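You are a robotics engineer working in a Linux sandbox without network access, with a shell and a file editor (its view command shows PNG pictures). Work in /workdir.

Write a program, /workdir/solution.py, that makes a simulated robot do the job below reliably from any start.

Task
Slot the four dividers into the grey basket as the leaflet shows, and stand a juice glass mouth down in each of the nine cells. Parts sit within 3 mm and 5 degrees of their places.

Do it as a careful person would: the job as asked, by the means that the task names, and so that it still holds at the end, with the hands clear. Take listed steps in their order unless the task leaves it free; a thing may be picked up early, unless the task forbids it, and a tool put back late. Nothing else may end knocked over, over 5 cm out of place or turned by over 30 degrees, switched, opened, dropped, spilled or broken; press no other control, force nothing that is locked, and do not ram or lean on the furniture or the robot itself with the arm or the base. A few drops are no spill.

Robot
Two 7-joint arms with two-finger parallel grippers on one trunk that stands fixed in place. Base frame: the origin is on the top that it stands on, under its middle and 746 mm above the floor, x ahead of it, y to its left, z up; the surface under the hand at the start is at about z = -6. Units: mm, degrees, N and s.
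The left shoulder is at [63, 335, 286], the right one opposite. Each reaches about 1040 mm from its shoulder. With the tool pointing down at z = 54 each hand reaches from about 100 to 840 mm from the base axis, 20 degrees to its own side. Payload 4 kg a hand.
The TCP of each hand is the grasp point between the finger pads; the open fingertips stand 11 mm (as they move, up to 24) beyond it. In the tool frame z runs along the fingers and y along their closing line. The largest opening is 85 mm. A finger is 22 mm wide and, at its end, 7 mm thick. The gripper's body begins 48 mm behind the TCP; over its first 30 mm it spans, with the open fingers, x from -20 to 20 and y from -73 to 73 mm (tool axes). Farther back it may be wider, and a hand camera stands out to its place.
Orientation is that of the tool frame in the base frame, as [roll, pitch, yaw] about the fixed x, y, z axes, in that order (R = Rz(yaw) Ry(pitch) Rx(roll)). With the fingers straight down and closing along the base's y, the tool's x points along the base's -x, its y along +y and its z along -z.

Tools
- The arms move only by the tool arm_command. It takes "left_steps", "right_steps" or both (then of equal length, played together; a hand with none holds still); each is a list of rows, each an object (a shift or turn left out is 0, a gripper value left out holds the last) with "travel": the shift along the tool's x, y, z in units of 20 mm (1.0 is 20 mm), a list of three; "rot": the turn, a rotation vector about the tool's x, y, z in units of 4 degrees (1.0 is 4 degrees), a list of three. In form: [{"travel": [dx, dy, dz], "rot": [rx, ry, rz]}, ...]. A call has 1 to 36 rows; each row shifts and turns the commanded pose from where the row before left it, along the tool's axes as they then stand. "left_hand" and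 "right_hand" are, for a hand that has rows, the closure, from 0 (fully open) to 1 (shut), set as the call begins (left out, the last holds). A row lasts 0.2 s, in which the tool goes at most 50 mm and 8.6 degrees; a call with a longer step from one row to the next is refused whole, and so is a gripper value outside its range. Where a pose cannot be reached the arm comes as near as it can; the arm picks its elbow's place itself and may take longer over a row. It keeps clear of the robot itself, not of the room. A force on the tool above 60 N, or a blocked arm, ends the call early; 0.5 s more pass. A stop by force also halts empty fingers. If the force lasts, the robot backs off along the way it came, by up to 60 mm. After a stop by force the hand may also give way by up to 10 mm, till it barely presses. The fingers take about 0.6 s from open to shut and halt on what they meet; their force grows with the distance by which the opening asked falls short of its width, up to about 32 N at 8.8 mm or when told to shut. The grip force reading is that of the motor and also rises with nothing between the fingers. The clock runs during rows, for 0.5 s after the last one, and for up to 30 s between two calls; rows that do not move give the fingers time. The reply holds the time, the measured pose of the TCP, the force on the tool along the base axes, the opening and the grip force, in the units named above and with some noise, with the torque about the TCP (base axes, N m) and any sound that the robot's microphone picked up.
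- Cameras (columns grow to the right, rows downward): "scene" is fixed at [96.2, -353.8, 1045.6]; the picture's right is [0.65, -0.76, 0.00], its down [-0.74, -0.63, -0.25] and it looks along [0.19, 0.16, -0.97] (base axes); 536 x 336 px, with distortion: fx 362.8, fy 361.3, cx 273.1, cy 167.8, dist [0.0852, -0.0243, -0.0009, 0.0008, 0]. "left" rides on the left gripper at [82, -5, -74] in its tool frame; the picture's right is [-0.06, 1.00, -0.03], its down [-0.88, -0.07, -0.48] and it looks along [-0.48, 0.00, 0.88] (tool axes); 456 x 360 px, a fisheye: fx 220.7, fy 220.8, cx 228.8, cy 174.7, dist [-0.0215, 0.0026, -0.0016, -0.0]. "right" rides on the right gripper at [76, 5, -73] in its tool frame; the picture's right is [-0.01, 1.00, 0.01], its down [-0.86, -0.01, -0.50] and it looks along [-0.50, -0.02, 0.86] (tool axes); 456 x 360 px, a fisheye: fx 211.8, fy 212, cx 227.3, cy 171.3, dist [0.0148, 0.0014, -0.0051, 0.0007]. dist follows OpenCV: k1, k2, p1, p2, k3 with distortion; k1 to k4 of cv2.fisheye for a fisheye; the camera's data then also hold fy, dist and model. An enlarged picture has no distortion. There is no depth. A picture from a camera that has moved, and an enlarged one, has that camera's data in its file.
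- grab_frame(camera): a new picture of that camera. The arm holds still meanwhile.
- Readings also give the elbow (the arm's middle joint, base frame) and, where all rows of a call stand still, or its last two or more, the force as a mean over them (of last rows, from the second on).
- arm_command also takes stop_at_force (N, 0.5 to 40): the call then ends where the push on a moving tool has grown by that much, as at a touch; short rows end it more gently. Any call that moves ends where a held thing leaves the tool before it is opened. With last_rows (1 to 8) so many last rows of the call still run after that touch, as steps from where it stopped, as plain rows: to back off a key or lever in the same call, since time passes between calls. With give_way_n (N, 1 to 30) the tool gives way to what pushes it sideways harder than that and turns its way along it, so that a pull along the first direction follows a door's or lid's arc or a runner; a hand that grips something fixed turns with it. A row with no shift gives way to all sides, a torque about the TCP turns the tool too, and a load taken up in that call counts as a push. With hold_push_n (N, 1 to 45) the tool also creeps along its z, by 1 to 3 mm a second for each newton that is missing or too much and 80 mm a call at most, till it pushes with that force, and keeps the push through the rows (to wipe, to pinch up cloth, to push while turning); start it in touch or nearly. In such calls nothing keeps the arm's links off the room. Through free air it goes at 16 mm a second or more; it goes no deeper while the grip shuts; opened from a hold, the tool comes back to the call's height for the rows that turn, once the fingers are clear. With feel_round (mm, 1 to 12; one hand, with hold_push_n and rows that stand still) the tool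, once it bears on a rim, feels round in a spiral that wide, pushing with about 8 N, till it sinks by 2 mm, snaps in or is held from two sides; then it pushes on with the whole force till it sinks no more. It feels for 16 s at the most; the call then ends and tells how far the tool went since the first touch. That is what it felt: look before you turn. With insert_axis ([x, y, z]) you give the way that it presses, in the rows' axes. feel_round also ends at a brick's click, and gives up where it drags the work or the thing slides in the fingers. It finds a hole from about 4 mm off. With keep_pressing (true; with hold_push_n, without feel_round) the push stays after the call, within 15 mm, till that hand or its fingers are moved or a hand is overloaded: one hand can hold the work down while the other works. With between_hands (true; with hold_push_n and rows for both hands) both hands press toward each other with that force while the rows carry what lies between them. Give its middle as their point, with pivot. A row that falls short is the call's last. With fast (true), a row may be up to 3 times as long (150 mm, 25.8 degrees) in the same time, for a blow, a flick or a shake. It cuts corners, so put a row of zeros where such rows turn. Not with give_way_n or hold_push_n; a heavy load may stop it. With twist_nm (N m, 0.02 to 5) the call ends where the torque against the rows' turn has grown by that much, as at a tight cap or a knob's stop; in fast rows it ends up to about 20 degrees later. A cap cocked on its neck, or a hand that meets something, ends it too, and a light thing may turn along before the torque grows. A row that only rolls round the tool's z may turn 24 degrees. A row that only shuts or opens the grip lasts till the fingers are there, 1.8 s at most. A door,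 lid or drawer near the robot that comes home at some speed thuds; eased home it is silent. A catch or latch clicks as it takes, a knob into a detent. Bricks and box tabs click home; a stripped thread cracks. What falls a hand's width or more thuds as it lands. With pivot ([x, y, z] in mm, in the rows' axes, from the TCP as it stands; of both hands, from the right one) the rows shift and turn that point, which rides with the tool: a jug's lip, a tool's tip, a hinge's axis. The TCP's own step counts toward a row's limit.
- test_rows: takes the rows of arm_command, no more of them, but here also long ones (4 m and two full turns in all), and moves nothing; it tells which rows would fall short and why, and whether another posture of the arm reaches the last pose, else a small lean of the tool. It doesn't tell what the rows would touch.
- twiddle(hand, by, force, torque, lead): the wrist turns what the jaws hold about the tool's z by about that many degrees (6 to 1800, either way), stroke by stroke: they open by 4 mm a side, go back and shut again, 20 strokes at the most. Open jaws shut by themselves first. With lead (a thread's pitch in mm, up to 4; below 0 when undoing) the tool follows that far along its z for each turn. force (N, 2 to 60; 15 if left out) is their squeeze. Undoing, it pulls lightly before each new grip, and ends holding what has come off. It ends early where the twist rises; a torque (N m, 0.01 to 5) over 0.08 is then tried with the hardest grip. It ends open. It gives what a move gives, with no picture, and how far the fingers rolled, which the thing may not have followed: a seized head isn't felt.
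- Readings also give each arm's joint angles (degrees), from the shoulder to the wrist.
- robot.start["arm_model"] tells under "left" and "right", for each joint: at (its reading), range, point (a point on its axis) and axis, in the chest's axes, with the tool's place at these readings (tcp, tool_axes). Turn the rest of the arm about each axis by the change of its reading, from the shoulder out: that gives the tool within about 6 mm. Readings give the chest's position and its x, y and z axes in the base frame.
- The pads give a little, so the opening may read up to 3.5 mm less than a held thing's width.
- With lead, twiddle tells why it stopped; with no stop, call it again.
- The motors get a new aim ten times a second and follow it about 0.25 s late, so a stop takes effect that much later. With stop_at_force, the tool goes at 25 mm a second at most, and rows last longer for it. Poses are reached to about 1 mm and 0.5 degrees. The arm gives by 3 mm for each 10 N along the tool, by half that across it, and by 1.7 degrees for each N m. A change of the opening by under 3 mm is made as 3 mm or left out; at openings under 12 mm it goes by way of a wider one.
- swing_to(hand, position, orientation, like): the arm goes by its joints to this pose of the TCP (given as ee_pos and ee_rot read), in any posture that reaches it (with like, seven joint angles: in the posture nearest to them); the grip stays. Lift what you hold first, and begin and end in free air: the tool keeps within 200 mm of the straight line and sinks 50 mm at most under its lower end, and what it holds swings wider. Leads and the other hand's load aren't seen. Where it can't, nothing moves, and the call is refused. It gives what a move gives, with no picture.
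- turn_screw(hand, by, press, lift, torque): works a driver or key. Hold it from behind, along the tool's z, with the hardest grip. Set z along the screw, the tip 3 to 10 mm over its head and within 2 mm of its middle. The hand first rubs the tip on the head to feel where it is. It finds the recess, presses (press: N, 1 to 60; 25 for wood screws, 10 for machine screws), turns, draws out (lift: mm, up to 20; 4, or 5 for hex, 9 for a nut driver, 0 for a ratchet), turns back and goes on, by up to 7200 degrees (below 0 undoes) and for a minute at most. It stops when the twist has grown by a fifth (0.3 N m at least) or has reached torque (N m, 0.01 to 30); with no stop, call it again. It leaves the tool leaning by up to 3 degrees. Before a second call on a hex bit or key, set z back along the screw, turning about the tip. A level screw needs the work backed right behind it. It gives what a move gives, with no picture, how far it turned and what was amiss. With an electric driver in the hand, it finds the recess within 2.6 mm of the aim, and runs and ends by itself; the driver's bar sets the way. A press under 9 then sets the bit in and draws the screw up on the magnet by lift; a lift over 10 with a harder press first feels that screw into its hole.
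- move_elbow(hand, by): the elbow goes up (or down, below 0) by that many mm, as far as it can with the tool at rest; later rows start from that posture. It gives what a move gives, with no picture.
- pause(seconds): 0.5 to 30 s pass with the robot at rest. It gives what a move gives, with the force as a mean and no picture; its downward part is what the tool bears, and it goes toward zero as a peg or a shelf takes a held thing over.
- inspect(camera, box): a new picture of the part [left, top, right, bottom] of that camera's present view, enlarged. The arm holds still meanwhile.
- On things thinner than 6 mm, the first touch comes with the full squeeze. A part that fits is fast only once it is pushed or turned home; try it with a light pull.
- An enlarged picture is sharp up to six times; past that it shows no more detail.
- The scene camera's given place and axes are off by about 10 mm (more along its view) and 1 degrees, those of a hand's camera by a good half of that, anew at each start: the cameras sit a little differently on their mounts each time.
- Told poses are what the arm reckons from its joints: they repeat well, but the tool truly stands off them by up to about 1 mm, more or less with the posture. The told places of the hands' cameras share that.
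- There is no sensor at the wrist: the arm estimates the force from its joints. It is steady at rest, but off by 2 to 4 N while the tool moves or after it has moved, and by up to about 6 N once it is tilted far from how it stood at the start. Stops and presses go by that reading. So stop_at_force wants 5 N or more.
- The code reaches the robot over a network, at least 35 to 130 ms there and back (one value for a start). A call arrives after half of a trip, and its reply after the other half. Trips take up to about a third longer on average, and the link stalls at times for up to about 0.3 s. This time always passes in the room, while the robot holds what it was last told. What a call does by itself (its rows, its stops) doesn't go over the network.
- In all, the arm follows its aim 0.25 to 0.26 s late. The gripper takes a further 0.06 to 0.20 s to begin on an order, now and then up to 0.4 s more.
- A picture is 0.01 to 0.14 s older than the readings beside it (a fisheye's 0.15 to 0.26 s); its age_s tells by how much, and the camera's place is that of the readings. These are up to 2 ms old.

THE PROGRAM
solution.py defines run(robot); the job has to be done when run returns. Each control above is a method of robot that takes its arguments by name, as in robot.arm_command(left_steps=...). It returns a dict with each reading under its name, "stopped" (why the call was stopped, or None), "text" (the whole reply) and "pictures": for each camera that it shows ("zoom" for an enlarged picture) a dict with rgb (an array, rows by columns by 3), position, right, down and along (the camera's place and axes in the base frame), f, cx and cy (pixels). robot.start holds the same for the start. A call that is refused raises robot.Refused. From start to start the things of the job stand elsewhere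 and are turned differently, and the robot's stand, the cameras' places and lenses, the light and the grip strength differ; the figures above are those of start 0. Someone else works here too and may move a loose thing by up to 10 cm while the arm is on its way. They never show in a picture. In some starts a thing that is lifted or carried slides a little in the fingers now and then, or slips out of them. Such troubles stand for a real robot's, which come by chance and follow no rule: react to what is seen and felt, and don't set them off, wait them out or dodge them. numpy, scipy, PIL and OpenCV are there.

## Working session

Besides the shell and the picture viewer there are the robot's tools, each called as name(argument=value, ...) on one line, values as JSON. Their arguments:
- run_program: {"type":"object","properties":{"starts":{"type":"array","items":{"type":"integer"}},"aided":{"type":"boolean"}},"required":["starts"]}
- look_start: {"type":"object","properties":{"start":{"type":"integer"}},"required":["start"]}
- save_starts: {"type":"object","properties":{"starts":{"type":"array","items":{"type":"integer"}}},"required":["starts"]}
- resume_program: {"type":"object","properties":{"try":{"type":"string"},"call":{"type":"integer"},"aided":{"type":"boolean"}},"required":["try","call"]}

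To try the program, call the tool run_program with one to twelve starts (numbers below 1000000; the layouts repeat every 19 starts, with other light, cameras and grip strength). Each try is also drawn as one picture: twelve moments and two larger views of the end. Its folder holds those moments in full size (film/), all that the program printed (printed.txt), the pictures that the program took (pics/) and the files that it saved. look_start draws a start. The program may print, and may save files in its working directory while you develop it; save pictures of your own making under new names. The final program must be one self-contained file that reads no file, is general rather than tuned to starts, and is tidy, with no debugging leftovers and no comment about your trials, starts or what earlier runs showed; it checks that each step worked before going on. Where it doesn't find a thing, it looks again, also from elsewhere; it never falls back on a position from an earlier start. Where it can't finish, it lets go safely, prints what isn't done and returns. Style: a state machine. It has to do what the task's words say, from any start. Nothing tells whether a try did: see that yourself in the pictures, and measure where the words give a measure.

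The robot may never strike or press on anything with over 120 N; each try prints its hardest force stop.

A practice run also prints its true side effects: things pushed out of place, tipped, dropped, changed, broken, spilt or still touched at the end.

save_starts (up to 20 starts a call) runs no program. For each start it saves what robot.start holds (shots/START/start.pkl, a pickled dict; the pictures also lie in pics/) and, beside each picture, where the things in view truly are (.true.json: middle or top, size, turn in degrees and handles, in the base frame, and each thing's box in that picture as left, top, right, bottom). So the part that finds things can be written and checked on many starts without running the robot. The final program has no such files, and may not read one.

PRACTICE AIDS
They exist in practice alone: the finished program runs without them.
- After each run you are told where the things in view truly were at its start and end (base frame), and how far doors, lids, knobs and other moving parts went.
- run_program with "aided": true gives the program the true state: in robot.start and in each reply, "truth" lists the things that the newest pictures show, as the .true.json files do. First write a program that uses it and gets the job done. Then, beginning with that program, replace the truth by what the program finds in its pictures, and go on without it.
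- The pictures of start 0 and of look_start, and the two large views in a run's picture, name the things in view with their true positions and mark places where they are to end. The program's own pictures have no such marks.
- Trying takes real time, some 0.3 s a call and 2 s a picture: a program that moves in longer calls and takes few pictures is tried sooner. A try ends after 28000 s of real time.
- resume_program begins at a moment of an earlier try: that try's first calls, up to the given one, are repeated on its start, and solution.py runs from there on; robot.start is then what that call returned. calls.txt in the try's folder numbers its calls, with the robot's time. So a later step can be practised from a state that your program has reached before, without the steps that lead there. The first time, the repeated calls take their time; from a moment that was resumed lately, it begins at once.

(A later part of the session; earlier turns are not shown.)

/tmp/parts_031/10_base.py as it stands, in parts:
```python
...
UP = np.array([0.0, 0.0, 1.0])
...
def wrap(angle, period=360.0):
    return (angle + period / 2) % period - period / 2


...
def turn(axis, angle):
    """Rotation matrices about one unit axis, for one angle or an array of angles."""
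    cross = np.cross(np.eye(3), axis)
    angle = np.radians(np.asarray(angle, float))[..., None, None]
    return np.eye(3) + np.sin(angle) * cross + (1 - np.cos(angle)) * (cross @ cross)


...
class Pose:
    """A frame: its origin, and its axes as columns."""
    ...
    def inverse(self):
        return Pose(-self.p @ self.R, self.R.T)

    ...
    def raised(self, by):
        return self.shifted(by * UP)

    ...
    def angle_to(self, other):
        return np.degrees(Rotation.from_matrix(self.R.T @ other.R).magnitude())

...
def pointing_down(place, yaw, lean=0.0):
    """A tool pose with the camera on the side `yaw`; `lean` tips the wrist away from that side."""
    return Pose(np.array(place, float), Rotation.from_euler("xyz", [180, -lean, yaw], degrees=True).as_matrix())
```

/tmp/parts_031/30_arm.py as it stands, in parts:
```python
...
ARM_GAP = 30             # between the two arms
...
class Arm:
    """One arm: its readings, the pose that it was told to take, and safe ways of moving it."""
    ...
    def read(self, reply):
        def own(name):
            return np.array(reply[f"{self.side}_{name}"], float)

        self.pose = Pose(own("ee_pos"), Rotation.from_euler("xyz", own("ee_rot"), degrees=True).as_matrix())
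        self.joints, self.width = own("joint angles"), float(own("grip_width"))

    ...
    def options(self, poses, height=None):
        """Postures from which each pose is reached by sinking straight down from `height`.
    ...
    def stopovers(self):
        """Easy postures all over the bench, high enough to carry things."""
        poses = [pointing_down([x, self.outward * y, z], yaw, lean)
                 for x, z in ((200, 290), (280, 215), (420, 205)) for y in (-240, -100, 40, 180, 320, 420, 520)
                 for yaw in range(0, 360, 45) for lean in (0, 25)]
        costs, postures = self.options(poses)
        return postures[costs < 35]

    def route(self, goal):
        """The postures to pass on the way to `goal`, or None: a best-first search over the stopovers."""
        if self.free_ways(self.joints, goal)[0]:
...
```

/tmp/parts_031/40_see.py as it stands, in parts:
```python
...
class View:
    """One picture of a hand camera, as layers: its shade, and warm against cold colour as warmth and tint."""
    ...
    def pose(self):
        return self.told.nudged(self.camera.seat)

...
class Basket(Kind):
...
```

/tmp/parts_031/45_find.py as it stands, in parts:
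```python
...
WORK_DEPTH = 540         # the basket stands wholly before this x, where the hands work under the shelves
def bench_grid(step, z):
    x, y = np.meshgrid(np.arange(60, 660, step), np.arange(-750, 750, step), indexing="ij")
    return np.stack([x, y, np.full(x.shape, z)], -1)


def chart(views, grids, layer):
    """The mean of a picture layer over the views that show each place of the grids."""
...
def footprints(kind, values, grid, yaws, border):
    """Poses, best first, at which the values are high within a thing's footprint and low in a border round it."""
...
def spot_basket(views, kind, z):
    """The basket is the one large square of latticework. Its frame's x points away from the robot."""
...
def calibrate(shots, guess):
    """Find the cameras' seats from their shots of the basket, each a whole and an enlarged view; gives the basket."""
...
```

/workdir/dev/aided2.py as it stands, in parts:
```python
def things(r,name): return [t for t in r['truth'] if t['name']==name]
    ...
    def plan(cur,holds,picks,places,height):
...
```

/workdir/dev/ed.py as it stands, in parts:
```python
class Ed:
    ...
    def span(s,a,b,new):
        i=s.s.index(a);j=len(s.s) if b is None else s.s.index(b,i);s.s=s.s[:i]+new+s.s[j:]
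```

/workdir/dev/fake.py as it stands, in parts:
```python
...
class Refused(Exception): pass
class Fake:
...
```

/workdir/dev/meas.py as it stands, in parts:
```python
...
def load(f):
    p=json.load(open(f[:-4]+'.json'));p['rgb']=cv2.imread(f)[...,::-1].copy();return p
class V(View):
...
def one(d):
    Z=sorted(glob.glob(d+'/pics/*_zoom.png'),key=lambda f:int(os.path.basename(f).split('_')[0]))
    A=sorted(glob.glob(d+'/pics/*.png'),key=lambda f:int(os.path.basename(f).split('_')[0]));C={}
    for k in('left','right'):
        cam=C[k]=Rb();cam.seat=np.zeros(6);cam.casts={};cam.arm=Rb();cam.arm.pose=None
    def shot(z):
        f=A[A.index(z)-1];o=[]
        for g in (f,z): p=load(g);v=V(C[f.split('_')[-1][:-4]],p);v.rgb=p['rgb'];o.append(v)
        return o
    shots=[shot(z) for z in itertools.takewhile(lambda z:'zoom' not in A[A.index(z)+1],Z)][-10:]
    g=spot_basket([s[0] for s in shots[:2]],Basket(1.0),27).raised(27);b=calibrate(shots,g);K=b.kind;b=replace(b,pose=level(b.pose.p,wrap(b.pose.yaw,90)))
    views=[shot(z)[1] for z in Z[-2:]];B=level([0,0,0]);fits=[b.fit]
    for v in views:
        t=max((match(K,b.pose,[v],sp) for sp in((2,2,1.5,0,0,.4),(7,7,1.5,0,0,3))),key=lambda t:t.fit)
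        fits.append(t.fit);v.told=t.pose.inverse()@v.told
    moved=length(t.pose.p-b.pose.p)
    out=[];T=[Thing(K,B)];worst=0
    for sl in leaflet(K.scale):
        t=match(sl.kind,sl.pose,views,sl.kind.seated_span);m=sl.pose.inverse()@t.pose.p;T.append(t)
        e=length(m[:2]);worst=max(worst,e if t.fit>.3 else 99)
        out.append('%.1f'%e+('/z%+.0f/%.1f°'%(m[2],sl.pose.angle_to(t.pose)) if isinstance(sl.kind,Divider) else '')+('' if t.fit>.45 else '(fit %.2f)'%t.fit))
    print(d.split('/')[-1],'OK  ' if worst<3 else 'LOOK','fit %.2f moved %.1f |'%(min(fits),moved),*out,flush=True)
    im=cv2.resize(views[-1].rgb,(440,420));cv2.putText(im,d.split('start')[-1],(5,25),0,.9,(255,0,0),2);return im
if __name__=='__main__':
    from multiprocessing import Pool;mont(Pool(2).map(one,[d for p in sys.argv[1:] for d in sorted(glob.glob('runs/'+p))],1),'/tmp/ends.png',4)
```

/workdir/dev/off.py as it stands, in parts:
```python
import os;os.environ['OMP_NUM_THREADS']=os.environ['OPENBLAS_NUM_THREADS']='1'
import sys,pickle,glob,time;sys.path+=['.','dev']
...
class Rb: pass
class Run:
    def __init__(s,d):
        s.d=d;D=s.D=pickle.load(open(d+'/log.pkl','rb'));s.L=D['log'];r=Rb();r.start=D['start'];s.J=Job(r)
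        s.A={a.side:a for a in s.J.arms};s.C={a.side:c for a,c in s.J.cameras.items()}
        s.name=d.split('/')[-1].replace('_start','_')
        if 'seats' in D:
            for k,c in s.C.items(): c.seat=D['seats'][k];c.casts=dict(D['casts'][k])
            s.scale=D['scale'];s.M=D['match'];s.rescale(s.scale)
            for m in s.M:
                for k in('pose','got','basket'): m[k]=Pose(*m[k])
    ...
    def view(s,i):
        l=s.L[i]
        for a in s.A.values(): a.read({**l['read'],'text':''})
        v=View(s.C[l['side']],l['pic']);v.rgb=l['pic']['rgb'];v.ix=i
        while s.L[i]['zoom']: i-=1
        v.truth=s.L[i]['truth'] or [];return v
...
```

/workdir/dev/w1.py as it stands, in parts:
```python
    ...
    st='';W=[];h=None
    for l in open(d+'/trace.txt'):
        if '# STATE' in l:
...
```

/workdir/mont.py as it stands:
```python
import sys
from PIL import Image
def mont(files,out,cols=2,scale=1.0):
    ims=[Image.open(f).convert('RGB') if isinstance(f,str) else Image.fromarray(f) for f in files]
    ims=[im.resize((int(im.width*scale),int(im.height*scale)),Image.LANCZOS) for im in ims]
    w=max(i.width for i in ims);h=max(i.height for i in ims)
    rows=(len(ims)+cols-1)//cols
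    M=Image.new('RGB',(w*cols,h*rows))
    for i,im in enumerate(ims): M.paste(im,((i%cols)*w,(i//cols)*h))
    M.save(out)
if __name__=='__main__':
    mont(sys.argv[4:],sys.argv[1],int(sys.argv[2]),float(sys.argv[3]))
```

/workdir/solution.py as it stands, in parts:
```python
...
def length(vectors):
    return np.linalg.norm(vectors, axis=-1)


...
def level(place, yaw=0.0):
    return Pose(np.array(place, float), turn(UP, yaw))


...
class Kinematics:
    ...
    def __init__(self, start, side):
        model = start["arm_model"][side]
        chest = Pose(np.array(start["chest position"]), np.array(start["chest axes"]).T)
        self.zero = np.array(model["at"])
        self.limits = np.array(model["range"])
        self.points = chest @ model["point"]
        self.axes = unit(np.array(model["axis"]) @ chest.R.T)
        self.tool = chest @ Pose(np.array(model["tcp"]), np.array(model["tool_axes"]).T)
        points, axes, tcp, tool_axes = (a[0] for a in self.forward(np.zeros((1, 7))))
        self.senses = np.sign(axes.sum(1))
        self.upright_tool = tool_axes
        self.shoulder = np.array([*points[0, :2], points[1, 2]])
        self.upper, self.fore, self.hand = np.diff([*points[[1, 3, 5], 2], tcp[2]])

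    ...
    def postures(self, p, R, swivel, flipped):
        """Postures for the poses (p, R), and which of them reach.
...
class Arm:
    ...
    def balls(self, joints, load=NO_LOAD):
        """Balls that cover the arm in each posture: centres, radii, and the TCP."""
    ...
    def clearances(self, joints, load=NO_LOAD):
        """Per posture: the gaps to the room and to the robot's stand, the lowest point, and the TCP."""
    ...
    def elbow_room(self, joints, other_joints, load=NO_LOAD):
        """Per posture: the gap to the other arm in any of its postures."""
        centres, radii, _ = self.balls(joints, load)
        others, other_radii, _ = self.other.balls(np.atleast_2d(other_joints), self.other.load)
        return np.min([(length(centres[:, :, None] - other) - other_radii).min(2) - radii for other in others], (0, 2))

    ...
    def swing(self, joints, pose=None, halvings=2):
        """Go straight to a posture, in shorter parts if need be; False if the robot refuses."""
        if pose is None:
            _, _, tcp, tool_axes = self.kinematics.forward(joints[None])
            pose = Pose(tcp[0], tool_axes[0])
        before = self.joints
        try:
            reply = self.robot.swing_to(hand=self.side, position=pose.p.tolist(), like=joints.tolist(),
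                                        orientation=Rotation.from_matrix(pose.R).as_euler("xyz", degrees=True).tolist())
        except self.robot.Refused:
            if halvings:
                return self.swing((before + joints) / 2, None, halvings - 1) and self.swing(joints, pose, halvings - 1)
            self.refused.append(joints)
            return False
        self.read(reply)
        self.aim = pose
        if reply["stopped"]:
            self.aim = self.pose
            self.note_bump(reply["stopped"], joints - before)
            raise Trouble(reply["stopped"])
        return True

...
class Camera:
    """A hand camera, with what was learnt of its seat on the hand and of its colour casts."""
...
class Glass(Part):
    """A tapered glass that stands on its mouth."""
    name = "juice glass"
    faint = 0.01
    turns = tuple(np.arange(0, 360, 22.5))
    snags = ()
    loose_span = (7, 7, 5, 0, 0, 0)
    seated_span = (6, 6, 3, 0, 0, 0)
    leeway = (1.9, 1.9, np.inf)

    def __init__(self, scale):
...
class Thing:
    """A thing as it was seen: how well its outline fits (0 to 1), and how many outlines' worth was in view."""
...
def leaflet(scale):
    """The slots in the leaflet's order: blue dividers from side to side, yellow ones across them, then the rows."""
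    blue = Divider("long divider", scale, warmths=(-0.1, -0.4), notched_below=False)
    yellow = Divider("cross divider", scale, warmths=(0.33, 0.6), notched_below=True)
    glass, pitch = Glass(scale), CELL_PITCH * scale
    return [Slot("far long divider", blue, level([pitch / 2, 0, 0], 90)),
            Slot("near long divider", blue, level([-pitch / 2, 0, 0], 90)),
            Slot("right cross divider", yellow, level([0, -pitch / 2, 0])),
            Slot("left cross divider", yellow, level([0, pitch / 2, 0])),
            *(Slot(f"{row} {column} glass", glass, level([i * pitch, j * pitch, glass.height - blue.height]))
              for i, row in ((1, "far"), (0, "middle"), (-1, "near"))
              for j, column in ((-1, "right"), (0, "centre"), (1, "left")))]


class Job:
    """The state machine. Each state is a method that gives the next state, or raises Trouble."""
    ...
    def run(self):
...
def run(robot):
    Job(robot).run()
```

```bash
cd /workdir && cmp solution.py /tmp/solution_031.py && cat > dev/gap.py <<'E'
# model gap between the arms for accepted and refused swings
from off import *
import re
rows=[]
def nums(s): return np.array(s.replace('[','').replace(']','').split(),float)
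for d in sorted(glob.glob('runs/0[23]*')):
    if not os.path.exists(d+'/log.pkl'): continue
    st=pickle.load(open(d+'/log.pkl','rb'))['start']
    if 'arm_model' not in st: continue
    r=Rb();r.start=st;J=Job(r);A={a.side:a for a in J.arms};known={'left':True,'right':True}
    for l in open(d+'/trace.txt'):
        w=l.split()
        if len(w)<4 or not w[0].isdigit(): continue
        if w[1] in('swing','swing_to'):
            a=A[w[2]];B=re.findall(r'\[[^]]*\]',l);ref='REFUSED' in l
            q=nums(B[1] if ref else B[3])
            if len(q)!=7: continue
            if known[a.other.side]:
                path=np.linspace(a.joints,q,11);g=a.elbow_room(path,a.other.joints);c=a.clearances(path)
                C,R,_=a.balls(q[None]);O,S,_=a.other.balls(a.other.joints[None]);D=length(C[0][:,None]-O[0])-R[:,None]-S
                rows.append((d[5:],int(w[0]),ref,g[-1],g.min(),c[1][-1],c[1].min(),abs(q-a.joints).max(),np.unravel_index(D.argmin(),D.shape),a.side,q,a.other.joints,a.joints))
            if not ref: a.joints=q;known[a.side]=True
pickle.dump(rows,open('/tmp/gaps.pkl','wb'))
R=np.array([r[2:8] for r in rows],float)
print(len(R),R[:,0].sum())
for name,col in(('arm gap at goal',1),('arm gap on way',2),('stand gap at goal',3),('stand on way',4)):
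    print(name)
    E=[-99,0,10,20,30,40,50,60,70,80,100,130,200,999]
    for a,b in zip(E,E[1:]):
        m=(R[:,col]>=a)&(R[:,col]<b);s=m&(R[:,5]<25);print('  ',a,b,'n',m.sum(),'refused',int(R[m,0].sum()),'| short n',s.sum(),'refused',int(R[s,0].sum()))
import collections
print(collections.Counter(r[0] for r in rows if r[2]).most_common(30))
print(collections.Counter(tuple(sorted(map(int,r[8]))) for r in rows if r[2] and r[3]<90 and r[7]<25).most_common(30))
E
python3 dev/gap.py
```

```text
2950 573.0
arm gap at goal
   -99 0 n 536 refused 491 | short n 287 refused 262
   0 10 n 57 refused 24 | short n 35 refused 16
   10 20 n 53 refused 13 | short n 43 refused 13
   20 30 n 37 refused 0 | short n 18 refused 0
   30 40 n 22 refused 0 | short n 1 refused 0
   40 50 n 47 refused 0 | short n 21 refused 0
   50 60 n 44 refused 0 | short n 11 refused 0
   60 70 n 17 refused 0 | short n 1 refused 0
   70 80 n 26 refused 0 | short n 7 refused 0
   80 100 n 120 refused 0 | short n 36 refused 0
   100 130 n 119 refused 2 | short n 28 refused 0
   130 200 n 348 refused 1 | short n 76 refused 0
   200 999 n 1524 refused 42 | short n 222 refused 6
arm gap on way
   -99 0 n 549 refused 491 | short n 289 refused 262
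   0 10 n 84 refused 27 | short n 44 refused 19
   10 20 n 79 refused 10 | short n 59 refused 10
   20 30 n 69 refused 0 | short n 27 refused 0
   30 40 n 38 refused 1 | short n 5 refused 0
   40 50 n 61 refused 0 | short n 17 refused 0
   50 60 n 61 refused 0 | short n 9 refused 0
   60 70 n 27 refused 0 | short n 1 refused 0
   70 80 n 31 refused 0 | short n 4 refused 0
   80 100 n 141 refused 2 | short n 22 refused 0
   100 130 n 168 refused 11 | short n 33 refused 0
   130 200 n 493 refused 17 | short n 89 refused 2
   200 999 n 1149 refused 14 | short n 187 refused 4
stand gap at goal
   -99 0 n 2 refused 0 | short n 1 refused 0
   0 10 n 22 refused 5 | short n 2 refused 1
   10 20 n 45 refused 10 | short n 3 refused 0
   20 30 n 139 refused 11 | short n 34 refused 7
   30 40 n 329 refused 63 | short n 100 refused 35
   40 50 n 247 refused 52 | short n 63 refused 24
   50 60 n 358 refused 115 | short n 97 refused 60
   60 70 n 1808 refused 317 | short n 486 refused 170
   70 80 n 0 refused 0 | short n 0 refused 0
   80 100 n 0 refused 0 | short n 0 refused 0
   100 130 n 0 refused 0 | short n 0 refused 0
   130 200 n 0 refused 0 | short n 0 refused 0
   200 999 n 0 refused 0 | short n 0 refused 0
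stand on way
   -99 0 n 5 refused 1 | short n 3 refused 1
   0 10 n 46 refused 6 | short n 7 refused 1
   10 20 n 93 refused 12 | short n 7 refused 2
   20 30 n 315 refused 18 | short n 53 refused 4
   30 40 n 546 refused 117 | short n 134 refused 57
   40 50 n 368 refused 88 | short n 88 refused 36
   50 60 n 392 refused 86 | short n 82 refused 40
   60 70 n 1185 refused 245 | short n 412 refused 156
   70 80 n 0 refused 0 | short n 0 refused 0
   80 100 n 0 refused 0 | short n 0 refused 0
   100 130 n 0 refused 0 | short n 0 refused 0
   130 200 n 0 refused 0 | short n 0 refused 0
   200 999 n 0 refused 0 | short n 0 refused 0
[('033_start94', 144), ('023_start44', 131), ('022_start55', 27), ('024_start63', 25), ('024_start58', 24), ('024_start65', 22), ('024_start67', 21), ('020_start47', 16), ('022_start50', 16), ('024_start60', 16), ('025_start64', 16), ('022_start43', 14), ('023_start52', 13), ('024_start62', 13), ('024_start64', 13), ('024_start61', 12), ('024_start66', 12), ('025_start61', 12), ('025_start58', 11), ('025_start67', 6), ('024_start68', 5), ('024_start59', 3), ('022_start38', 1)]
[((7, 7), 68), ((6, 7), 44), ((7, 8), 40), ((12, 14), 34), ((14, 14), 28), ((12, 13), 12), ((11, 12), 11), ((13, 15), 10), ((11, 13), 8), ((10, 14), 7), ((8, 10), 6), ((10, 12), 6), ((15, 15), 4), ((5, 7), 4), ((8, 12), 4), ((12, 15), 3), ((7, 12), 1), ((14, 15), 1)]
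```

```bash
cd /workdir && cat > dev/sp0.py <<'E'
# cache: whole views of survey, calibration and inspections, with the calibrated basket
from meas import *
def one(d):
    A=sorted(glob.glob(d+'/pics/*.png'),key=lambda f:int(os.path.basename(f).split('_')[0]));Z=[f for f in A if 'zoom' in f];C={}
    A=[f for f in A if '/000_' not in f]+['end']
    for k in('left','right'):
        cam=C[k]=Rb();cam.seat=np.zeros(6);cam.casts={};cam.arm=Rb();cam.arm.pose=None
    def shot(z):
        f=A[A.index(z)-1];return [V(C[f.split('_')[-1][:-4]],load(g)) for g in (f,z)]
    zs=list(itertools.takewhile(lambda z:'zoom' not in A[A.index(z)+1],Z))[:10]
    if len(zs)<6 or A.index(zs[0])!=3: return None
    shots=[shot(z) for z in zs]
    try: g=spot_basket([s[0] for s in shots],Basket(1.05),27).raised(27);b=calibrate(shots,g)
    except Exception as e: print(d,e);return None
    return dict(d=d,survey=A[:2],cal=[A[A.index(z)-1] for z in zs],zs=zs,last=[A[A.index(z)-1] for z in Z[-2:]] if d[5:8] in('031','032') else [],p=b.pose.p,yaw=wrap(b.pose.yaw,90),scale=b.kind.scale,fit=b.fit)
if __name__=='__main__':
    from multiprocessing import Pool
    R=[r for r in Pool(2).map(one,[d for p in('015','018','019','024','026','030','031','032') for d in sorted(glob.glob('runs/'+p+'*'))],1) if r]
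    pickle.dump(R,open('/tmp/sp0.pkl','wb'));print(len(R));print(*['%s s%.2f f%.2f y%.0f;'%(r['d'][5:].replace('start',''),r['scale'],r['fit'],r['yaw']) for r in R])
E
nproc; timeout 570 python3 dev/sp0.py
```

```text
2
```

```bash
cd /workdir && (nohup python3 dev/sp0.py > /tmp/sp0.out 2>&1 &) ; for f in aided2 k1 w1 st st2 st3; do echo "=== $f"; head -c 2600 dev/$f.py; done; ls shots | tr '\n' ' '
```

```text
=== aided2
def things(r,name): return [t for t in r['truth'] if t['name']==name]
def near(r,name,p): return min(things(r,name),key=lambda t:np.linalg.norm(np.array(t['centre'])-p[:3]),default=None)
def run(robot):
    room=Room();L,R=Arm(robot,'left',room),Arm(robot,'right',room);L.other=R;R.other=L;L.cal=R.cal=False
    def look(a,tag,box=None):
        robot.tag=tag
        return robot.inspect(camera=a.side,box=box) if box else robot.grab_frame(camera=a.side)
    def settle(a): a.glide(a.aim)
    T={}
    for t in robot.start['truth']: T[t['name'],tuple(t['centre'])]=t
    for a in sorted((L,R),key=lambda a:a.outward*a.pose.p[1]):
        a.reach([pointing_down([235,a.outward*110,z],180+a.outward*tw,0) for z in (300,) for tw in (0,15)])
        settle(a)
        for t in look(a,'survey')['truth']: T[t['name'],tuple(t['centre'])]=t
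    robot.tag='survey scene';robot.grab_frame(camera='scene')
    S={'truth':list(T.values())}
    b=things(S,'glass basket')[0];sc=b['size'][0]/200;z0,top=b['foot_top_z']
    def frame(r):
        nonlocal b
        n=(things(r,'glass basket') or [b])[0]
        if np.abs(np.array(n['centre'])-b['centre']).max()>1: print('!! BASKET MOVED',b['centre'],n['centre'],b['yaw'],n['yaw'])
        b=n;return level([*b['centre'][:2],top],wrap(b['yaw'],90))
    B=frame(S);room.middle=B.p
    def campose(c,yaw,lean):
        P=pointing_down(c,yaw,lean);return P.shifted(-P.R@CAMERA_PLACE)
    def calibrate(a,tag='cal'):
        if a.cal: return
        a.cal=True
        for tw,lean,h in [(0,0,230),(0,35,260),(90,35,260),(90,0,200),(180,0,210)]:
            try: a.reach([campose(B.p+[0,0,h]+heading(180+a.outward*(tw+d))*(35 if lean==0 else -50),180+a.outward*(tw+d),lean) for d in (0,15,-15)],extra=[0,10,10])
            except Trouble as e: print(e);continue
            settle(a);look(a,tag)
    def overview(a,name,names=(),P=None):
        if P is None: P=np.mean([t['centre'] for n in names for t in things(S,n)],0)
        for dx,dy in [(-30,50),(40,-50)]:
            c=[(tw,lean) for tw in range(-30,300,15) for lean in (10,20,30,40)]
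            try: a.reach([campose(np.array([P[0]+dx,P[1]+dy,z0+310])-heading(180+a.outward*tw)*310*np.tan(np.radians(lean-20)),180+a.outward*tw,lean) for tw,lean in c],extra=[abs(l-20) for _,l in c])
            except Trouble as e: print(e);continue
            settle(a);look(a,'over '+name);look(a,'overzoom '+name,box=[108,30,348,270])
    def plan(cur,holds,picks,places,height):
        out=[]
        for a in (cur,cur.other):
          for cost,hold in holds:
            c1,q1=a.options([p@hold for p in picks],h=== k1
from off import *
for r in runs(*sys.argv[1:]):
  for side in 'left','right':
    W={}
    for i,l in enumerate(r.L):
        if l['side']!=side or not l['zoom'] or l['tag'] in('calibrate','leaflet') or sum(map(len,W.values()))>400: continue
        v=r.view(i)
        def add(k,P):
            px=v.project(P);ok=v.shows(px)
            if ok.sum()>3: W.setdefault(k,[]).append(v.sample(v.warmth,px[ok]))
        for t in v.truth:
            P=level([*t['centre'][:2],t['foot_top_z'][1]],t['yaw'])
            if 'tray' in t['name']: add(t['name'][:3],P@np.c_[np.random.uniform(-110,110,(200,2)),np.full(200,-10)])
        if v.focal[0]>700:
            w=v.warmth[v.open];W.setdefault('hi',[]).append([np.percentile(w,98.5)]);W.setdefault('lo',[]).append([np.percentile(w,1.5)])
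    if 'hi' in W: print(r.name,side,*['%s %.2f..%.2f'%(k,*np.percentile(np.concatenate(W[k]),[50,75])) for k in('div','dra') if k in W],'yellow',np.sort(np.ravel(W['hi']))[-4:]*10,'blue',np.sort(np.ravel(W['lo']))[:3]*10)
=== w1
import re,sys,glob,numpy as np
np.set_printoptions(suppress=True,precision=1,linewidth=200)
quiet=[];n=0
for d in sorted(sum([glob.glob('runs/'+p) for p in sys.argv[1:]],[])):
    st='';W=[];h=None
    for l in open(d+'/trace.txt'):
        if '# STATE' in l:
            st=l.split()[2]
            if st=='carry': W=W[-1:];h=None;name=l.split('carry')[1].split('cpu')[0]
        m=re.match(r'(\d+) (arm_c|swing) .* w ([\d.]+)',l)
        if m: W.append((st[0] if m[2]!='swing' else 's',float(m[3])))
        if 'MATCH align align' in l: h=np.array(re.search(r'\[(.*?)\]',l)[1].split(),float)-[0,0,7]
        if '# SEAT' in l or 'TROUBLE' in l and st in('carry','align','insert'):
            w=np.array([x[1] for x in W]);n+=1
            if h is None or h[2]<-3 or (w[0]-w).max()>.7: print(d[5:],name.split()[-1],h,*['%s%.1f'%(k,x-w[0]) for k,x in W[1:]],'TROUBLE'*('TROUBLE' in l))
            else: quiet.append((w[0]-w[:3]).max())
print(n,np.percentile(quiet,[50,90,99,100]))
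=== st
from off import *
S={}
for d in glob.glob('shots/*/start.pkl'): S[int(d.split('/')[1])]=pickle.load(open(d,'rb'))
for d in glob.glob('runs/*/log.pkl'):
    n=int(d.split('start')[1].split('/')[0])
    if n not in S:
        try: S[n]=pickle.load(open(d,'rb'))['start']
        except Exception as e: pass
for s in S.values(): s.pop('pictures',None)
pickle.dump(S,open('/tmp/starts.pkl','wb'))
for n in sorted(S,key=lambda n:(n%19,n)):
    r=Rb();r.start=S[n];J=Job(r);o=[]
    for a in J.arms:
        c,rad,_=a.balls(a.joints[None]);g=np.array([J.room.clearance(c[:,k:k+1],rad[k:k+1])[0] for k in range(len(rad))])
        o.append('%s tcp %s el %s gap %4.0f b%d'%(a.side[0],np.round(a.pose.p).astype(int),np.round(c[0,3]).astype(int),g.min(),g.argmin()))
    print(n%19,n,*o)
=== st2
# how far do the first moves go into the walls' and shelves' zones beyond what the start posture proved free?
from off import *
from fake import Fake,Refused
S=pickle.load(open('/tmp/starts.pkl','rb'))
class F(Fake):
    def __init__(s,st):
        s.start=st;s.T=[];s.ns=globals()
        s.k={a:Kinematics(st,a) for a in('left','right')};s.q={a:np.array(st[a+'_joint angles']) for a in s.k};s.w={a:85 for a in s.k};s.t=0;s.held={}
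        s.aim={a:s.pose(a) for a in s.k};s.path={a:[s.q[a]] for a in s.k}
    def reply(s,stopped=None):
        for a in s.k:
            if abs(s.q[a]-s.path[a][-1]).max()>.01: s.path[a].append(s.q[a])
        return Fake.reply(s,stopped)
class Stop(Exception): pass
def sb(*a): raise Stop
import off;off.spot_basket=sb;Camera.look=lambda s,*a:[]
MODE=sys.argv[1]
_so=Arm.stopovers
def so(s):
    if not hasattr(s,'_st'): s._st=_so(s)
    return s._st
Arm.stopovers=so
if 'A' in MODE:
    _sv=Job.survey
    def sv(s):
        for a in s.arms:
            x,_,z=a.aim.p;P=a.aim
            for k in (.25,.5,.75,1): a.glide(P.shifted(k*np.array([np.clip(float(sys.argv[2])-x,-float(sys.argv[4]),0),0,min(float(sys.argv[3])-z,0)])))
        return _sv(s)
    Job.survey=sv
if 'B' in MODE:
    _fw=Arm.free_ways
    def fw(s,starts,ends):
        free=_fw(s,starts,ends)
        if np.ndim(starts)==1 and s.clearances(starts[None])[0][0]<0:
            starts,ends=np.broadcast_arrays(np.atleast_2d(starts),np.atleast_2d(ends));sh=np.linspace(0,1,21)[None,:,None]
            c,r,_=s.balls((starts[:,None]*(1-sh)+ends[:,None]*sh).reshape(-1,7));x,y,z=np.moveaxis(c,-1,0)
            b,l=335-.12*abs(y)-x,595-z;ins=np.where((b>0)&(l>0),np.hypot(b,l),np.maximum(b,l))<r
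            for d in (y+r-415,r-y-415,(x+r-335)*ins,(r-l)*ins):
                d=np.maximum(d,0).max(1).reshape(-1,21);free&=d.max(1)<=d[:,[0,-1]].max(1)+2
        return free
    Arm.free_ways=fw
def one(n):
    f=F(S[n]);J=Job(f);t=time.time();err=''
    try:
        if 'W' in MODE:
            for a in sorted(J.arms,key=lambda a:-a.outward*a.pose.p[1]): a.withdraw()
        if min(map(len,f.path.values()))<2: err='skipped'
        if MODE!='W': J.survey()
    except Stop: pass
    except Trouble as e: err=str(e)
    o=[];w=[]
    for a in J.arms:
        P=np.array(f.path[a.side]);Q=np.vstack([P[:1]]+[np.linspace(p,q,40) for p,q in zip(P,P[1:])]);c,r,_=a.balls(Q);x,y,z=np.moveaxis(c,-1,0)
        wall=max((y+r).max()-max((y+r)[0].max(),415),(r-y).max()-max((r-y)[0].max(),415),0)
        # chance of touching a shelf of random place that the start posture clears
        g=np.random.def=== st3
import sys;sys.argv=['x','WS']
from st2 import *
for n in (2,59):
    f=F(S[n]);J=Job(f);L,R=J.arms;print(R.joints,L.joints);J.withdraw();print(R.joints,R.balls(R.joints[None])[0][0,3],L.joints,L.balls(L.joints[None])[0][0,3])
    _fr=Arm.follow_route
    def fr(s,j,p=None):
        r=_fr(s,j,p);print('  route',s.side,j,s.balls(j[None])[2][0],'gap',s.elbow_room(j[None],s.other.joints),r,flush=True);return r
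    Arm.follow_route=fr
    try: J.survey()
    except (Trouble,Stop) as e: print(repr(e))
    Arm.follow_route=_fr
print(R.kinematics.limits)
0 1 10 11 12 13 14 15 16 17 18 19 2 3 4 5 6 7 75 8 9 900 901 902 903 904 905 906 907 908 909 910 911 912 913 914 915 916 917 918 930 
```

```bash
cd /workdir && cat > dev/plan.py <<'E'
# whole job on the kinematic stand-in, with true places for pictures: plan.py FILE starts...
import os;os.environ['OMP_NUM_THREADS']=os.environ['OPENBLAS_NUM_THREADS']='1'
import sys,time,io,contextlib,types,pickle;sys.path+=['.','dev']
import numpy as np
from fake import Fake,Refused
def one(n):
    M=sys.modules['sol']=types.ModuleType('sol');ns=M.__dict__;exec(compile(open(sys.argv[1]).read(),'solution.py','exec'),ns)
    S=dict(swings=0,refused=0,none=0,views={'left':0,'right':0},gaps=np.full(4,999.))
    class F(Fake):
        def swing_to(s,hand,position,orientation,like):
            a=A[hand];path=np.linspace(s.q[hand],like,15);g=a.elbow_room(path,a.other.joints)
            if g[-1]<12 and g[-1]<g[0]: S['refused']+=1;raise Refused('no way')
            S['swings']+=1;c=a.clearances(path,a.load)
            if J.basket: S['gaps']=np.minimum(S['gaps'],[a.elbow_room(path,a.other.joints,a.load).min(),c[0].min(),c[1].min(),c[2].min()])
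            return Fake.swing_to(s,hand,position,orientation,like)
    f=F(n,ns);T=lambda name:[M.level([*t['centre'][:2],t['foot_top_z'][1]],t['yaw']) for t in f.T if t['name']==name]
    if [len(T(x)) for x in('glass basket','long divider','cross divider','juice glass')]!=[1,2,2,9]: print(n,'truth incomplete',flush=True)
    if not T('glass basket'): return
    b=T('glass basket')[0];B=M.level(b.p,M.wrap(b.yaw,90));sc=[t for t in f.T if t['name']=='glass basket'][0]['size'][0]/200
    def look(s,*d):
        if not J.slots and d: S['views'][s.arm.side]+=1
        return [types.SimpleNamespace(camera=s,told=B) for _ in range(1+len(d))]
    M.Camera.look=look;M.spot_basket=lambda v,k,z:M.level([*B.p[:2],z],B.yaw);M.calibrate=lambda *a:M.Thing(M.Basket(sc),B,1)
    M.spot_trays=lambda v,z:[np.array([*np.mean([p.p for x in N for p in T(x)],0)[:2],z]) for N in(['juice glass'],['long divider','cross divider']) if any(T(x) for x in N)]
    M.find_glasses=M.find_dividers=lambda v,k,z:[M.Thing(k,p if 'div' in k.name else M.level(p.p),1) for p in T(k.name) if abs(p.p-v[0].camera.arm.pose.p)[:2].max()<300]
    M.find_fallen_glasses=lambda *a:J.unsearched.clear() or []
    M.match=lambda k,p,v,span:M.Thing(k,p,0 if span[2]>10 else 1)
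    _r=M.Arm.route
    def route(s,g): r=_r(s,g);S['none']+=r is None;return r
    M.Arm.route=route
    J=M.Job(f);A={a.side:a for a in J.arms};t=time.process_time();o=io.StringIO()
    with contextlib.redirect_stdout(o): J.run()
    print(n,'swings',S['swings'],'refused',S['refused'],'noroute',S['none'],'views',*S['views'].values(),'gaps',*S['gaps'].round().astype(int),'sim',round(f.t),'cpu',round(time.process_time()-t),'|',o.getvalue().replace('\n','; ')[:150].replace(': all dividers and glasses are in their places.;',''),flush=True)
if __name__=='__main__':
    from multiprocessing import Pool;Pool(2).map(one,[int(x) for x in sys.argv[2:]],1)
E
python3 - <<'E'
p='/workdir/parts/30_arm.py';s=open(p).read()
old='''        """Easy postures all over the bench, high enough to carry things."""
'''
new='''        """Easy postures all over the bench, high enough to carry things, and clear of the other arm."""
'''
assert old in s;s=s.replace(old,new)
old='''        costs, postures = self.options(poses)
        return postures[costs < 35]
'''
new='''        costs, postures = self.options(poses)
        easy = postures[costs < 35]
        room, itself, _, _ = self.clearances(easy, self.load)
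        return easy[(room > 0) & (itself > 0) & (self.elbow_room(easy, self.other.joints, self.load) > ARM_GAP)]
'''
assert old in s;s=s.replace(old,new)
open(p,'w').write(s)
E
cat parts/[1-5]*.py > /tmp/new.py; sleep 500; cat /tmp/sp0.out; pgrep -f sp0.py
```

```text
13499
13515
13516
```

```bash
cd /workdir; for i in $(seq 55); do pgrep -f dev/sp0.py >/dev/null || break; [ -s /tmp/sp0.pkl ] && break; sleep 10; done; cat /tmp/sp0.out; ps aux | grep sp0 | head; diff /tmp/new.py /tmp/solution_031.py
```

```text
75
015_29 s0.98 f0.93 y6; 015_30 s0.97 f0.96 y5; 015_31 s0.93 f0.97 y7; 015_32 s0.99 f0.91 y-14; 015_33 s1.06 f0.93 y-5; 015_34 s1.07 f0.94 y0; 015_35 s0.96 f0.99 y5; 018_37 s1.08 f0.88 y-2; 018_38 s0.97 f0.97 y-9; 018_39 s1.00 f0.97 y6; 018_40 s0.99 f0.95 y-11; 018_41 s0.94 f1.00 y-4; 018_42 s1.01 f0.86 y-3; 018_43 s1.04 f0.92 y-7; 018_44 s0.94 f0.92 y-15; 019_45 s1.00 f0.87 y29; 019_46 s1.04 f0.93 y-7; 019_47 s1.04 f0.96 y-6; 019_48 s0.99 f0.95 y6; 019_49 s0.97 f0.97 y5; 019_50 s0.93 f1.00 y7; 019_51 s0.98 f0.97 y-14; 019_52 s1.05 f0.97 y-5; 019_53 s1.07 f0.92 y0; 019_54 s0.97 f0.98 y5; 019_55 s1.06 f0.92 y-9; 019_56 s1.08 f0.95 y-1; 024_57 s0.97 f0.98 y-9; 024_58 s1.00 f0.96 y6; 024_59 s0.99 f0.90 y-11; 024_60 s0.95 f0.96 y-4; 024_61 s1.02 f0.96 y-3; 024_62 s1.04 f0.90 y-7; 024_63 s0.94 f0.96 y-15; 024_64 s1.01 f0.86 y29; 024_65 s1.05 f0.97 y-6; 024_66 s1.03 f0.94 y-6; 024_67 s0.98 f0.96 y6; 024_68 s0.97 f0.85 y5; 026_69 s0.93 f0.94 y7; 026_70 s0.99 f0.90 y-14; 026_71 s1.06 f0.97 y-5; 026_72 s1.07 f0.96 y-0; 026_73 s0.97 f0.98 y5; 026_74 s1.05 f0.91 y-10; 026_75 s1.07 f0.94 y-1; 026_76 s0.97 f0.97 y-9; 026_77 s1.01 f0.95 y6; 026_78 s0.99 f0.91 y-11; 026_79 s0.94 f0.98 y-4; 026_80 s1.01 f0.98 y-3; 031_81 s1.04 f0.92 y-8; 031_82 s0.94 f0.93 y-15; 031_83 s1.01 f0.89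 y29; 031_84 s1.05 f0.98 y-6; 031_85 s1.03 f0.90 y-5; 031_86 s0.99 f0.92 y6; 031_87 s0.97 f0.97 y4; 031_88 s0.93 f0.99 y7; 031_89 s0.99 f0.94 y-14; 031_90 s1.06 f0.96 y-5; 031_91 s1.07 f0.96 y-0; 031_92 s0.97 f0.92 y5; 032_100 s1.04 f0.93 y-7; 032_101 s0.94 f0.86 y-15; 032_102 s1.00 f0.92 y29; 032_103 s1.05 f0.96 y-7; 032_104 s1.03 f0.92 y-6; 032_93 s1.05 f0.95 y-10; 032_94 s1.08 f0.95 y-2; 032_95 s0.97 f0.97 y-9; 032_96 s1.01 f0.98 y6; 032_97 s0.99 f0.94 y-11; 032_98 s0.94 f0.99 y-4; 032_99 s1.02 f0.98 y-3;
agent    13664  0.0  0.0   4320  2696 ?        S    12:30   0:00 grep sp0
339c339
<         """Easy postures all over the bench, high enough to carry things, and clear of the other arm."""
---
>         """Easy postures all over the bench, high enough to carry things."""
344,346c344
<         easy = postures[costs < 35]
<         room, itself, _, _ = self.clearances(easy, self.load)
<         return easy[(room > 0) & (itself > 0) & (self.elbow_room(easy, self.other.joints, self.load) > ARM_GAP)]
---
>         return postures[costs < 35]
```

```bash
cd /workdir && cat > dev/sp1.py <<'E'
# how far off is the rough basket search, from the survey and from single views?
from meas import *
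R=pickle.load(open('/tmp/sp0.pkl','rb'))
EYE=Pose(np.array([79.,0,-73.5]),np.array([[0,1,0],[-.91,0,-.42],[-.42,0,.91]]).T/[1,1.0022,1.0022])
def cam(d,side):
    c=Rb();c.seat=np.zeros(6);c.casts={};a=c.arm=Rb();a.width=85;a.other=Rb();a.other.joints=np.zeros(7);a.other.balls=lambda j:(np.zeros((1,0,3)),np.zeros(0),0)
    return c
def told(p): return Pose(np.array(p['position'],float),Rotation.from_matrix(np.transpose([p['right'],p['down'],p['along']])).as_matrix())
def views(r):
    C={k:cam(r['d'],k) for k in('left','right')};eye={};out=[]
    for f in r['survey']+r['cal']+r['last']:
        side=f.split('_')[-1][:-4];p=load(f);o=1 if side=='left' else -1
        if side not in eye: eye[side]=min((pointing_down([235,o*110,300],180+o*t).inverse()@told(p) for t in(0,15,45)),key=lambda e:e.angle_to(EYE))
        C[side].arm.pose=told(p)@eye[side].inverse();v=View(C[side],p);v.rgb=p['rgb'];out.append(v)
    return out
def lat2(view,dk=3,ref=1.0,size=5):
    darkest, lightest = ndimage.minimum_filter(view.shade, size), ndimage.maximum_filter(view.shade, size)
    dark, busy = ref - darkest / np.percentile(view.shade[view.open], 60), 0.92 - darkest / lightest
    return np.clip(dk * dark, 0, 1) * np.clip(8 * busy, 0, 1) * (abs(ndimage.uniform_filter(view.warmth, 7)) < 0.3)
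def sb(views,kind,z,lat,border):
    grid=bench_grid(5,z);L=chart(views,[grid],lat)*(grid[...,0]<WORK_DEPTH);f=footprints(kind,L,grid,range(-45,45,3),border)
    return f[0] if f else level([0,0,0])
VAR={'now':(latticework,(5,25),27),'z54':(latticework,(5,25),54),'b10-35':(latticework,(10,35),54),'ref1.2':(lambda v:lat2(v,3,1.2),(5,25),54),'ref1.2 b10-35':(lambda v:lat2(v,3,1.2),(10,35),54),'ref1.2 b5-40':(lambda v:lat2(v,3,1.2),(5,40),54)}
def one(r):
    V=views(r);n=2+len(r['cal']);o={}
    for k,(lat,border,z) in VAR.items():
        def err(vs,z,sc=1.): g=sb(vs,Basket(sc),z,lat,border);return abs((g.p-r['p'])@turn(UP,r['yaw']))[:2].max(),abs(wrap(g.yaw-r['yaw'],90))
        o[k]=[err(V[:2],z)],[err([v],54) for v in V[2:n]],[err(V[n:],r['p'][2],r['scale'])] if V[n:] else []
    return o
def report():
    from multiprocessing import Pool;O=Pool(2).map(one,R,1)
    for k in VAR:
        print(k)
        for j,name in enumerate(('survey','single','full')):
            E=np.array([e for o in O for e in o[k][j]]);bad=[r['d'][5:].replace('start','')+':%.0f/%.0f'%e for r,o in zip(R,O) for e in o[k][j] if e[0]>20 or e[1]>7]
            print('  ',name,len(E),'mm',np.percentile(E[:,0],[50,90,99,100]),'deg',np.percentile(E[:,1],[50,90,99,100]),'bad',len(bad),*bad[:10])
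if __name__=='__main__': report()
E
time timeout 570 python3 dev/sp1.py
```

```text
multiprocessing.pool.RemoteTraceback: 
"""
Traceback (most recent call last):
  File "/workdir/dev/sp1.py", line 25, in one
    V=views(r);n=2+len(r['cal']);o={}
  File "/workdir/dev/sp1.py", line 14, in views
    C[side].arm.pose=told(p)@eye[side].inverse();v=View(C[side],p);v.rgb=p['rgb'];out.append(v)
    ~^^^^^^
KeyError: 'zoom'
"""

The above exception was the direct cause of the following exception:

Traceback (most recent call last):
  File "/workdir/dev/sp1.py", line 37, in <module>
    if __name__=='__main__': report()
                             ~~~~~~^^
  File "/workdir/dev/sp1.py", line 31, in report
    from multiprocessing import Pool;O=Pool(2).map(one,R,1)
                                       ~~~~~~~~~~~^^^^^^^^^
KeyError: 'zoom'

real	7m36.207s
user	14m20.656s
sys	0m26.797s
```

```bash
cd /workdir && sed -i "s/^EYE=/for r in R: r['last']=[] if 'start83' in r['d'] else r['last']\nEYE=/" dev/sp1.py && time python3 dev/sp1.py
```

```text
now
   survey 75 mm [12.5 30.  42.1 46.6] deg [1.2 5.1 7.  8.6] bad 19 015_34:22/0 018_37:31/2 018_40:25/1 019_47:27/6 019_52:40/1 019_53:23/6 019_56:47/1 024_57:25/9 024_65:21/6 026_71:36/5
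   single 727 mm [  6.2  13.5  20.9 113.2] deg [ 1.8  5.5 11.5 22.4] bad 49 015_31:21/1 015_33:15/10 018_37:13/8 018_38:2/9 018_38:7/9 018_38:7/9 018_38:8/9 018_44:5/12 018_44:6/18 018_44:5/9
   full 23 mm [ 5.4 12.1 32.6 37.1] deg [1.2 2.7 3.8 4. ] bad 1 032_104:37/3
z54
   survey 75 mm [10.4 20.3 25.9 29.6] deg [1.5 5.  9.2 9.9] bad 12 018_39:25/0 019_52:14/10 019_53:20/0 019_56:23/4 024_59:20/2 026_72:7/9 026_75:23/1 026_77:20/3 026_79:20/4 031_87:22/2
   single 727 mm [  6.2  13.5  20.9 113.2] deg [ 1.8  5.5 11.5 22.4] bad 49 015_31:21/1 015_33:15/10 018_37:13/8 018_38:2/9 018_38:7/9 018_38:7/9 018_38:8/9 018_44:5/12 018_44:6/18 018_44:5/9
   full 23 mm [ 5.4 12.1 32.6 37.1] deg [1.2 2.7 3.8 4. ] bad 1 032_104:37/3
b10-35
   survey 75 mm [10.  15.8 23.4 28.3] deg [1.6 4.5 7.1 8.7] bad 4 018_39:20/3 026_75:28/5 026_76:12/9 031_87:22/4
   single 727 mm [ 7.7 15.3 23.4 32.8] deg [ 2.4  5.9 11.4 21. ] bad 69 015_31:11/7 015_31:26/1 015_31:16/7 015_32:17/8 018_37:7/10 018_38:8/9 018_42:22/3 018_42:4/12 018_42:23/3 018_42:24/3
   full 23 mm [ 5.4 12.4 14.8 15.4] deg [1.8 3.1 5.4 5.7] bad 0
ref1.2
   survey 75 mm [10.9 23.6 29.6 29.7] deg [ 1.5  5.   8.6 12. ] bad 16 015_33:21/4 018_39:30/0 019_53:20/0 019_56:28/7 024_58:30/0 024_59:20/2 026_69:21/2 026_72:10/12 026_75:28/1 026_77:25/3
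   single 727 mm [ 6.1 13.5 27.3 43. ] deg [ 1.8  5.6 11.7 17.7] bad 48 015_31:21/1 015_33:15/10 018_37:7/7 018_37:27/2 018_37:13/8 018_38:2/9 018_38:7/9 018_38:8/9 018_44:5/12 018_44:5/12
   full 23 mm [ 4.9 10.4 27.8 32.2] deg [1.2 2.7 3.8 4. ] bad 1 032_104:32/3
ref1.2 b10-35
   survey 75 mm [10.9 19.5 28.3 36.9] deg [1.6 5.2 7.1 8.7] bad 8 018_39:25/6 024_58:25/0 026_75:37/5 026_76:8/9 026_77:20/0 026_79:25/4 031_87:22/4 032_96:25/6
   single 727 mm [ 7.7 15.2 22.7 32.7] deg [ 2.3  5.9 11.3 21. ] bad 63 015_30:8/10 015_31:11/7 015_31:26/1 015_32:10/8 015_32:17/8 018_37:12/10 018_38:8/9 018_40:3/7 018_40:3/7 018_41:5/10
   full 23 mm [ 5.2 12.  12.6 12.6] deg [2.  3.1 4.  4.2] bad 0
ref1.2 b5-40
   survey 75 mm [11.4 21.1 29.6 29.7] deg [1.5 5.  7.1 8.7] bad 10 018_39:30/0 019_55:20/3 024_58:30/0 024_60:25/2 026_69:22/2 026_75:28/5 026_76:8/9 026_77:25/0 031_87:22/4 032_96:30/6
   single 727 mm [ 6.4 13.6 21.  32.7] deg [ 1.8  5.7  9.1 13.4] bad 52 015_30:8/7 015_31:11/7 015_31:11/7 015_31:26/7 015_31:2/7 015_33:10/10 018_37:8/13 018_38:8/9 018_40:3/7 018_42:4/9
   full 23 mm [ 4.4 12.1 16.5 17.6] deg [1.2 2.9 3.1 3.1] bad 0
real	6m35.947s
user	12m33.311s
sys	0m23.844s
```

```bash
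cd /workdir && sed -i "s/^VAR=.*/VAR={'b5-40':(latticework,(5,40),54),'b3-50':(latticework,(3,50),54),'ref1.1 b5-40':(lambda v:lat2(v,3,1.1),(5,40),54)}/" dev/sp1.py && time python3 dev/sp1.py
```

```text
b5-40
   survey 75 mm [10.4 16.8 25.6 28.3] deg [1.3 5.  7.1 8.7] bad 5 026_75:28/5 026_76:8/9 026_77:20/3 031_87:22/4 032_96:25/0
   single 727 mm [ 6.3 14.1 22.  33.5] deg [ 1.8  5.9  9.  13.1] bad 63 015_30:8/7 015_31:11/7 015_31:11/7 015_31:26/7 015_31:2/7 018_38:8/9 018_40:3/7 018_41:4/7 018_42:3/9 018_42:4/9
   full 23 mm [ 4.9 12.8 17.1 17.6] deg [1.2 2.9 4.6 5. ] bad 0
b3-50
   survey 75 mm [10.9 17.4 25.6 28.3] deg [1.4 3.1 7.6 8. ] bad 5 019_56:13/7 026_75:28/5 026_77:20/0 032_96:25/3 032_97:15/8
   single 727 mm [ 6.2 12.9 21.3 31.6] deg [ 1.6  4.9 11.9 18. ] bad 54 015_30:8/7 015_31:6/13 015_31:32/1 015_31:7/7 018_37:17/11 018_43:21/2 018_44:5/9 018_44:4/12 018_44:4/12 019_47:8/9
   full 23 mm [ 5.2  7.9 12.4 12.8] deg [1.2 2.2 3.1 3.1] bad 0
ref1.1 b5-40
   survey 75 mm [10.9 19.  28.6 29.7] deg [1.4 5.  7.1 8.7] bad 7 018_39:25/3 024_58:30/0 026_75:28/5 026_76:8/9 026_77:20/3 031_87:22/4 032_96:25/0
   single 727 mm [ 6.4 13.6 21.9 32.7] deg [ 1.8  5.8  9.5 13.4] bad 59 015_30:8/7 015_30:3/7 015_31:11/7 015_31:11/7 015_31:26/7 015_31:2/7 015_33:10/10 018_37:8/13 018_38:8/9 018_40:3/7
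   full 23 mm [ 4.6 12.1 16.5 17.6] deg [1.2 2.9 3.1 3.1] bad 0
real	3m59.977s
user	7m37.055s
sys	0m15.383s
```

```bash
cd /workdir && python3 dev/plan.py /tmp/new.py $(seq 0 18) > /tmp/plan_new.txt 2>&1; cat /tmp/plan_new.txt
```

```text
Still running in the background as job /tmp/bash_jobs.1000/4ddc61f5f504 (pid 13747).
```

```bash
cat /tmp/plan_new.txt; cat /tmp/bash_jobs.1000/4ddc61f5f504/rc 2>/dev/null; pgrep -af dev/plan.py
```

```text
0 swings 83 refused 0 noroute 2 views 4 4 gaps 94 5 15 112 sim 658 cpu 76 | Done 
1 swings 98 refused 0 noroute 1 views 5 5 gaps 33 2 20 111 sim 708 cpu 76 | Done 
2 swings 81 refused 0 noroute 2 views 4 4 gaps 97 5 20 110 sim 663 cpu 77 | Done 
3 swings 101 refused 0 noroute 3 views 5 4 gaps 33 2 20 110 sim 697 cpu 108 | Done 
4 swings 99 refused 0 noroute 2 views 5 5 gaps 33 9 17 113 sim 728 cpu 66 | Done 
5 swings 103 refused 0 noroute 3 views 5 5 gaps 31 6 13 110 sim 745 cpu 93 | Done 
6 swings 85 refused 0 noroute 8 views 5 3 gaps 75 5 7 111 sim 651 cpu 99 | Done 
7 swings 98 refused 0 noroute 2 views 5 5 gaps 33 7 16 110 sim 710 cpu 61 | Done 
8 swings 97 refused 0 noroute 2 views 5 5 gaps 34 1 13 111 sim 727 cpu 65 | Done 
9 swings 97 refused 0 noroute 5 views 5 5 gaps 35 4 14 110 sim 721 cpu 101 | Done 
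10 swings 85 refused 0 noroute 6 views 5 5 gaps 35 6 18 114 sim 712 cpu 91 | Done 
11 swings 101 refused 0 noroute 3 views 5 5 gaps 33 0 20 110 sim 716 cpu 76 | Done 
12 swings 101 refused 0 noroute 2 views 5 5 gaps 37 0 6 110 sim 715 cpu 68 | Done 
14 swings 91 refused 0 noroute 2 views 5 5 gaps 65 1 6 112 sim 685 cpu 70 | Done 
13 swings 91 refused 0 noroute 4 views 5 5 gaps 33 9 7 110 sim 664 cpu 97 | Done 
15 swings 104 refused 0 noroute 2 views 5 5 gaps 33 7 20 111 sim 730 cpu 84 | Done 
16 swings 100 refused 0 noroute 3 views 5 5 gaps 33 10 9 114 sim 714 cpu 111 | Done 
17 swings 97 refused 0 noroute 2 views 5 5 gaps 33 6 7 108 sim 713 cpu 71 | Done 
18 swings 97 refused 0 noroute 7 views 5 3 gaps 41 5 17 111 sim 720 cpu 122 | Done 
0
```

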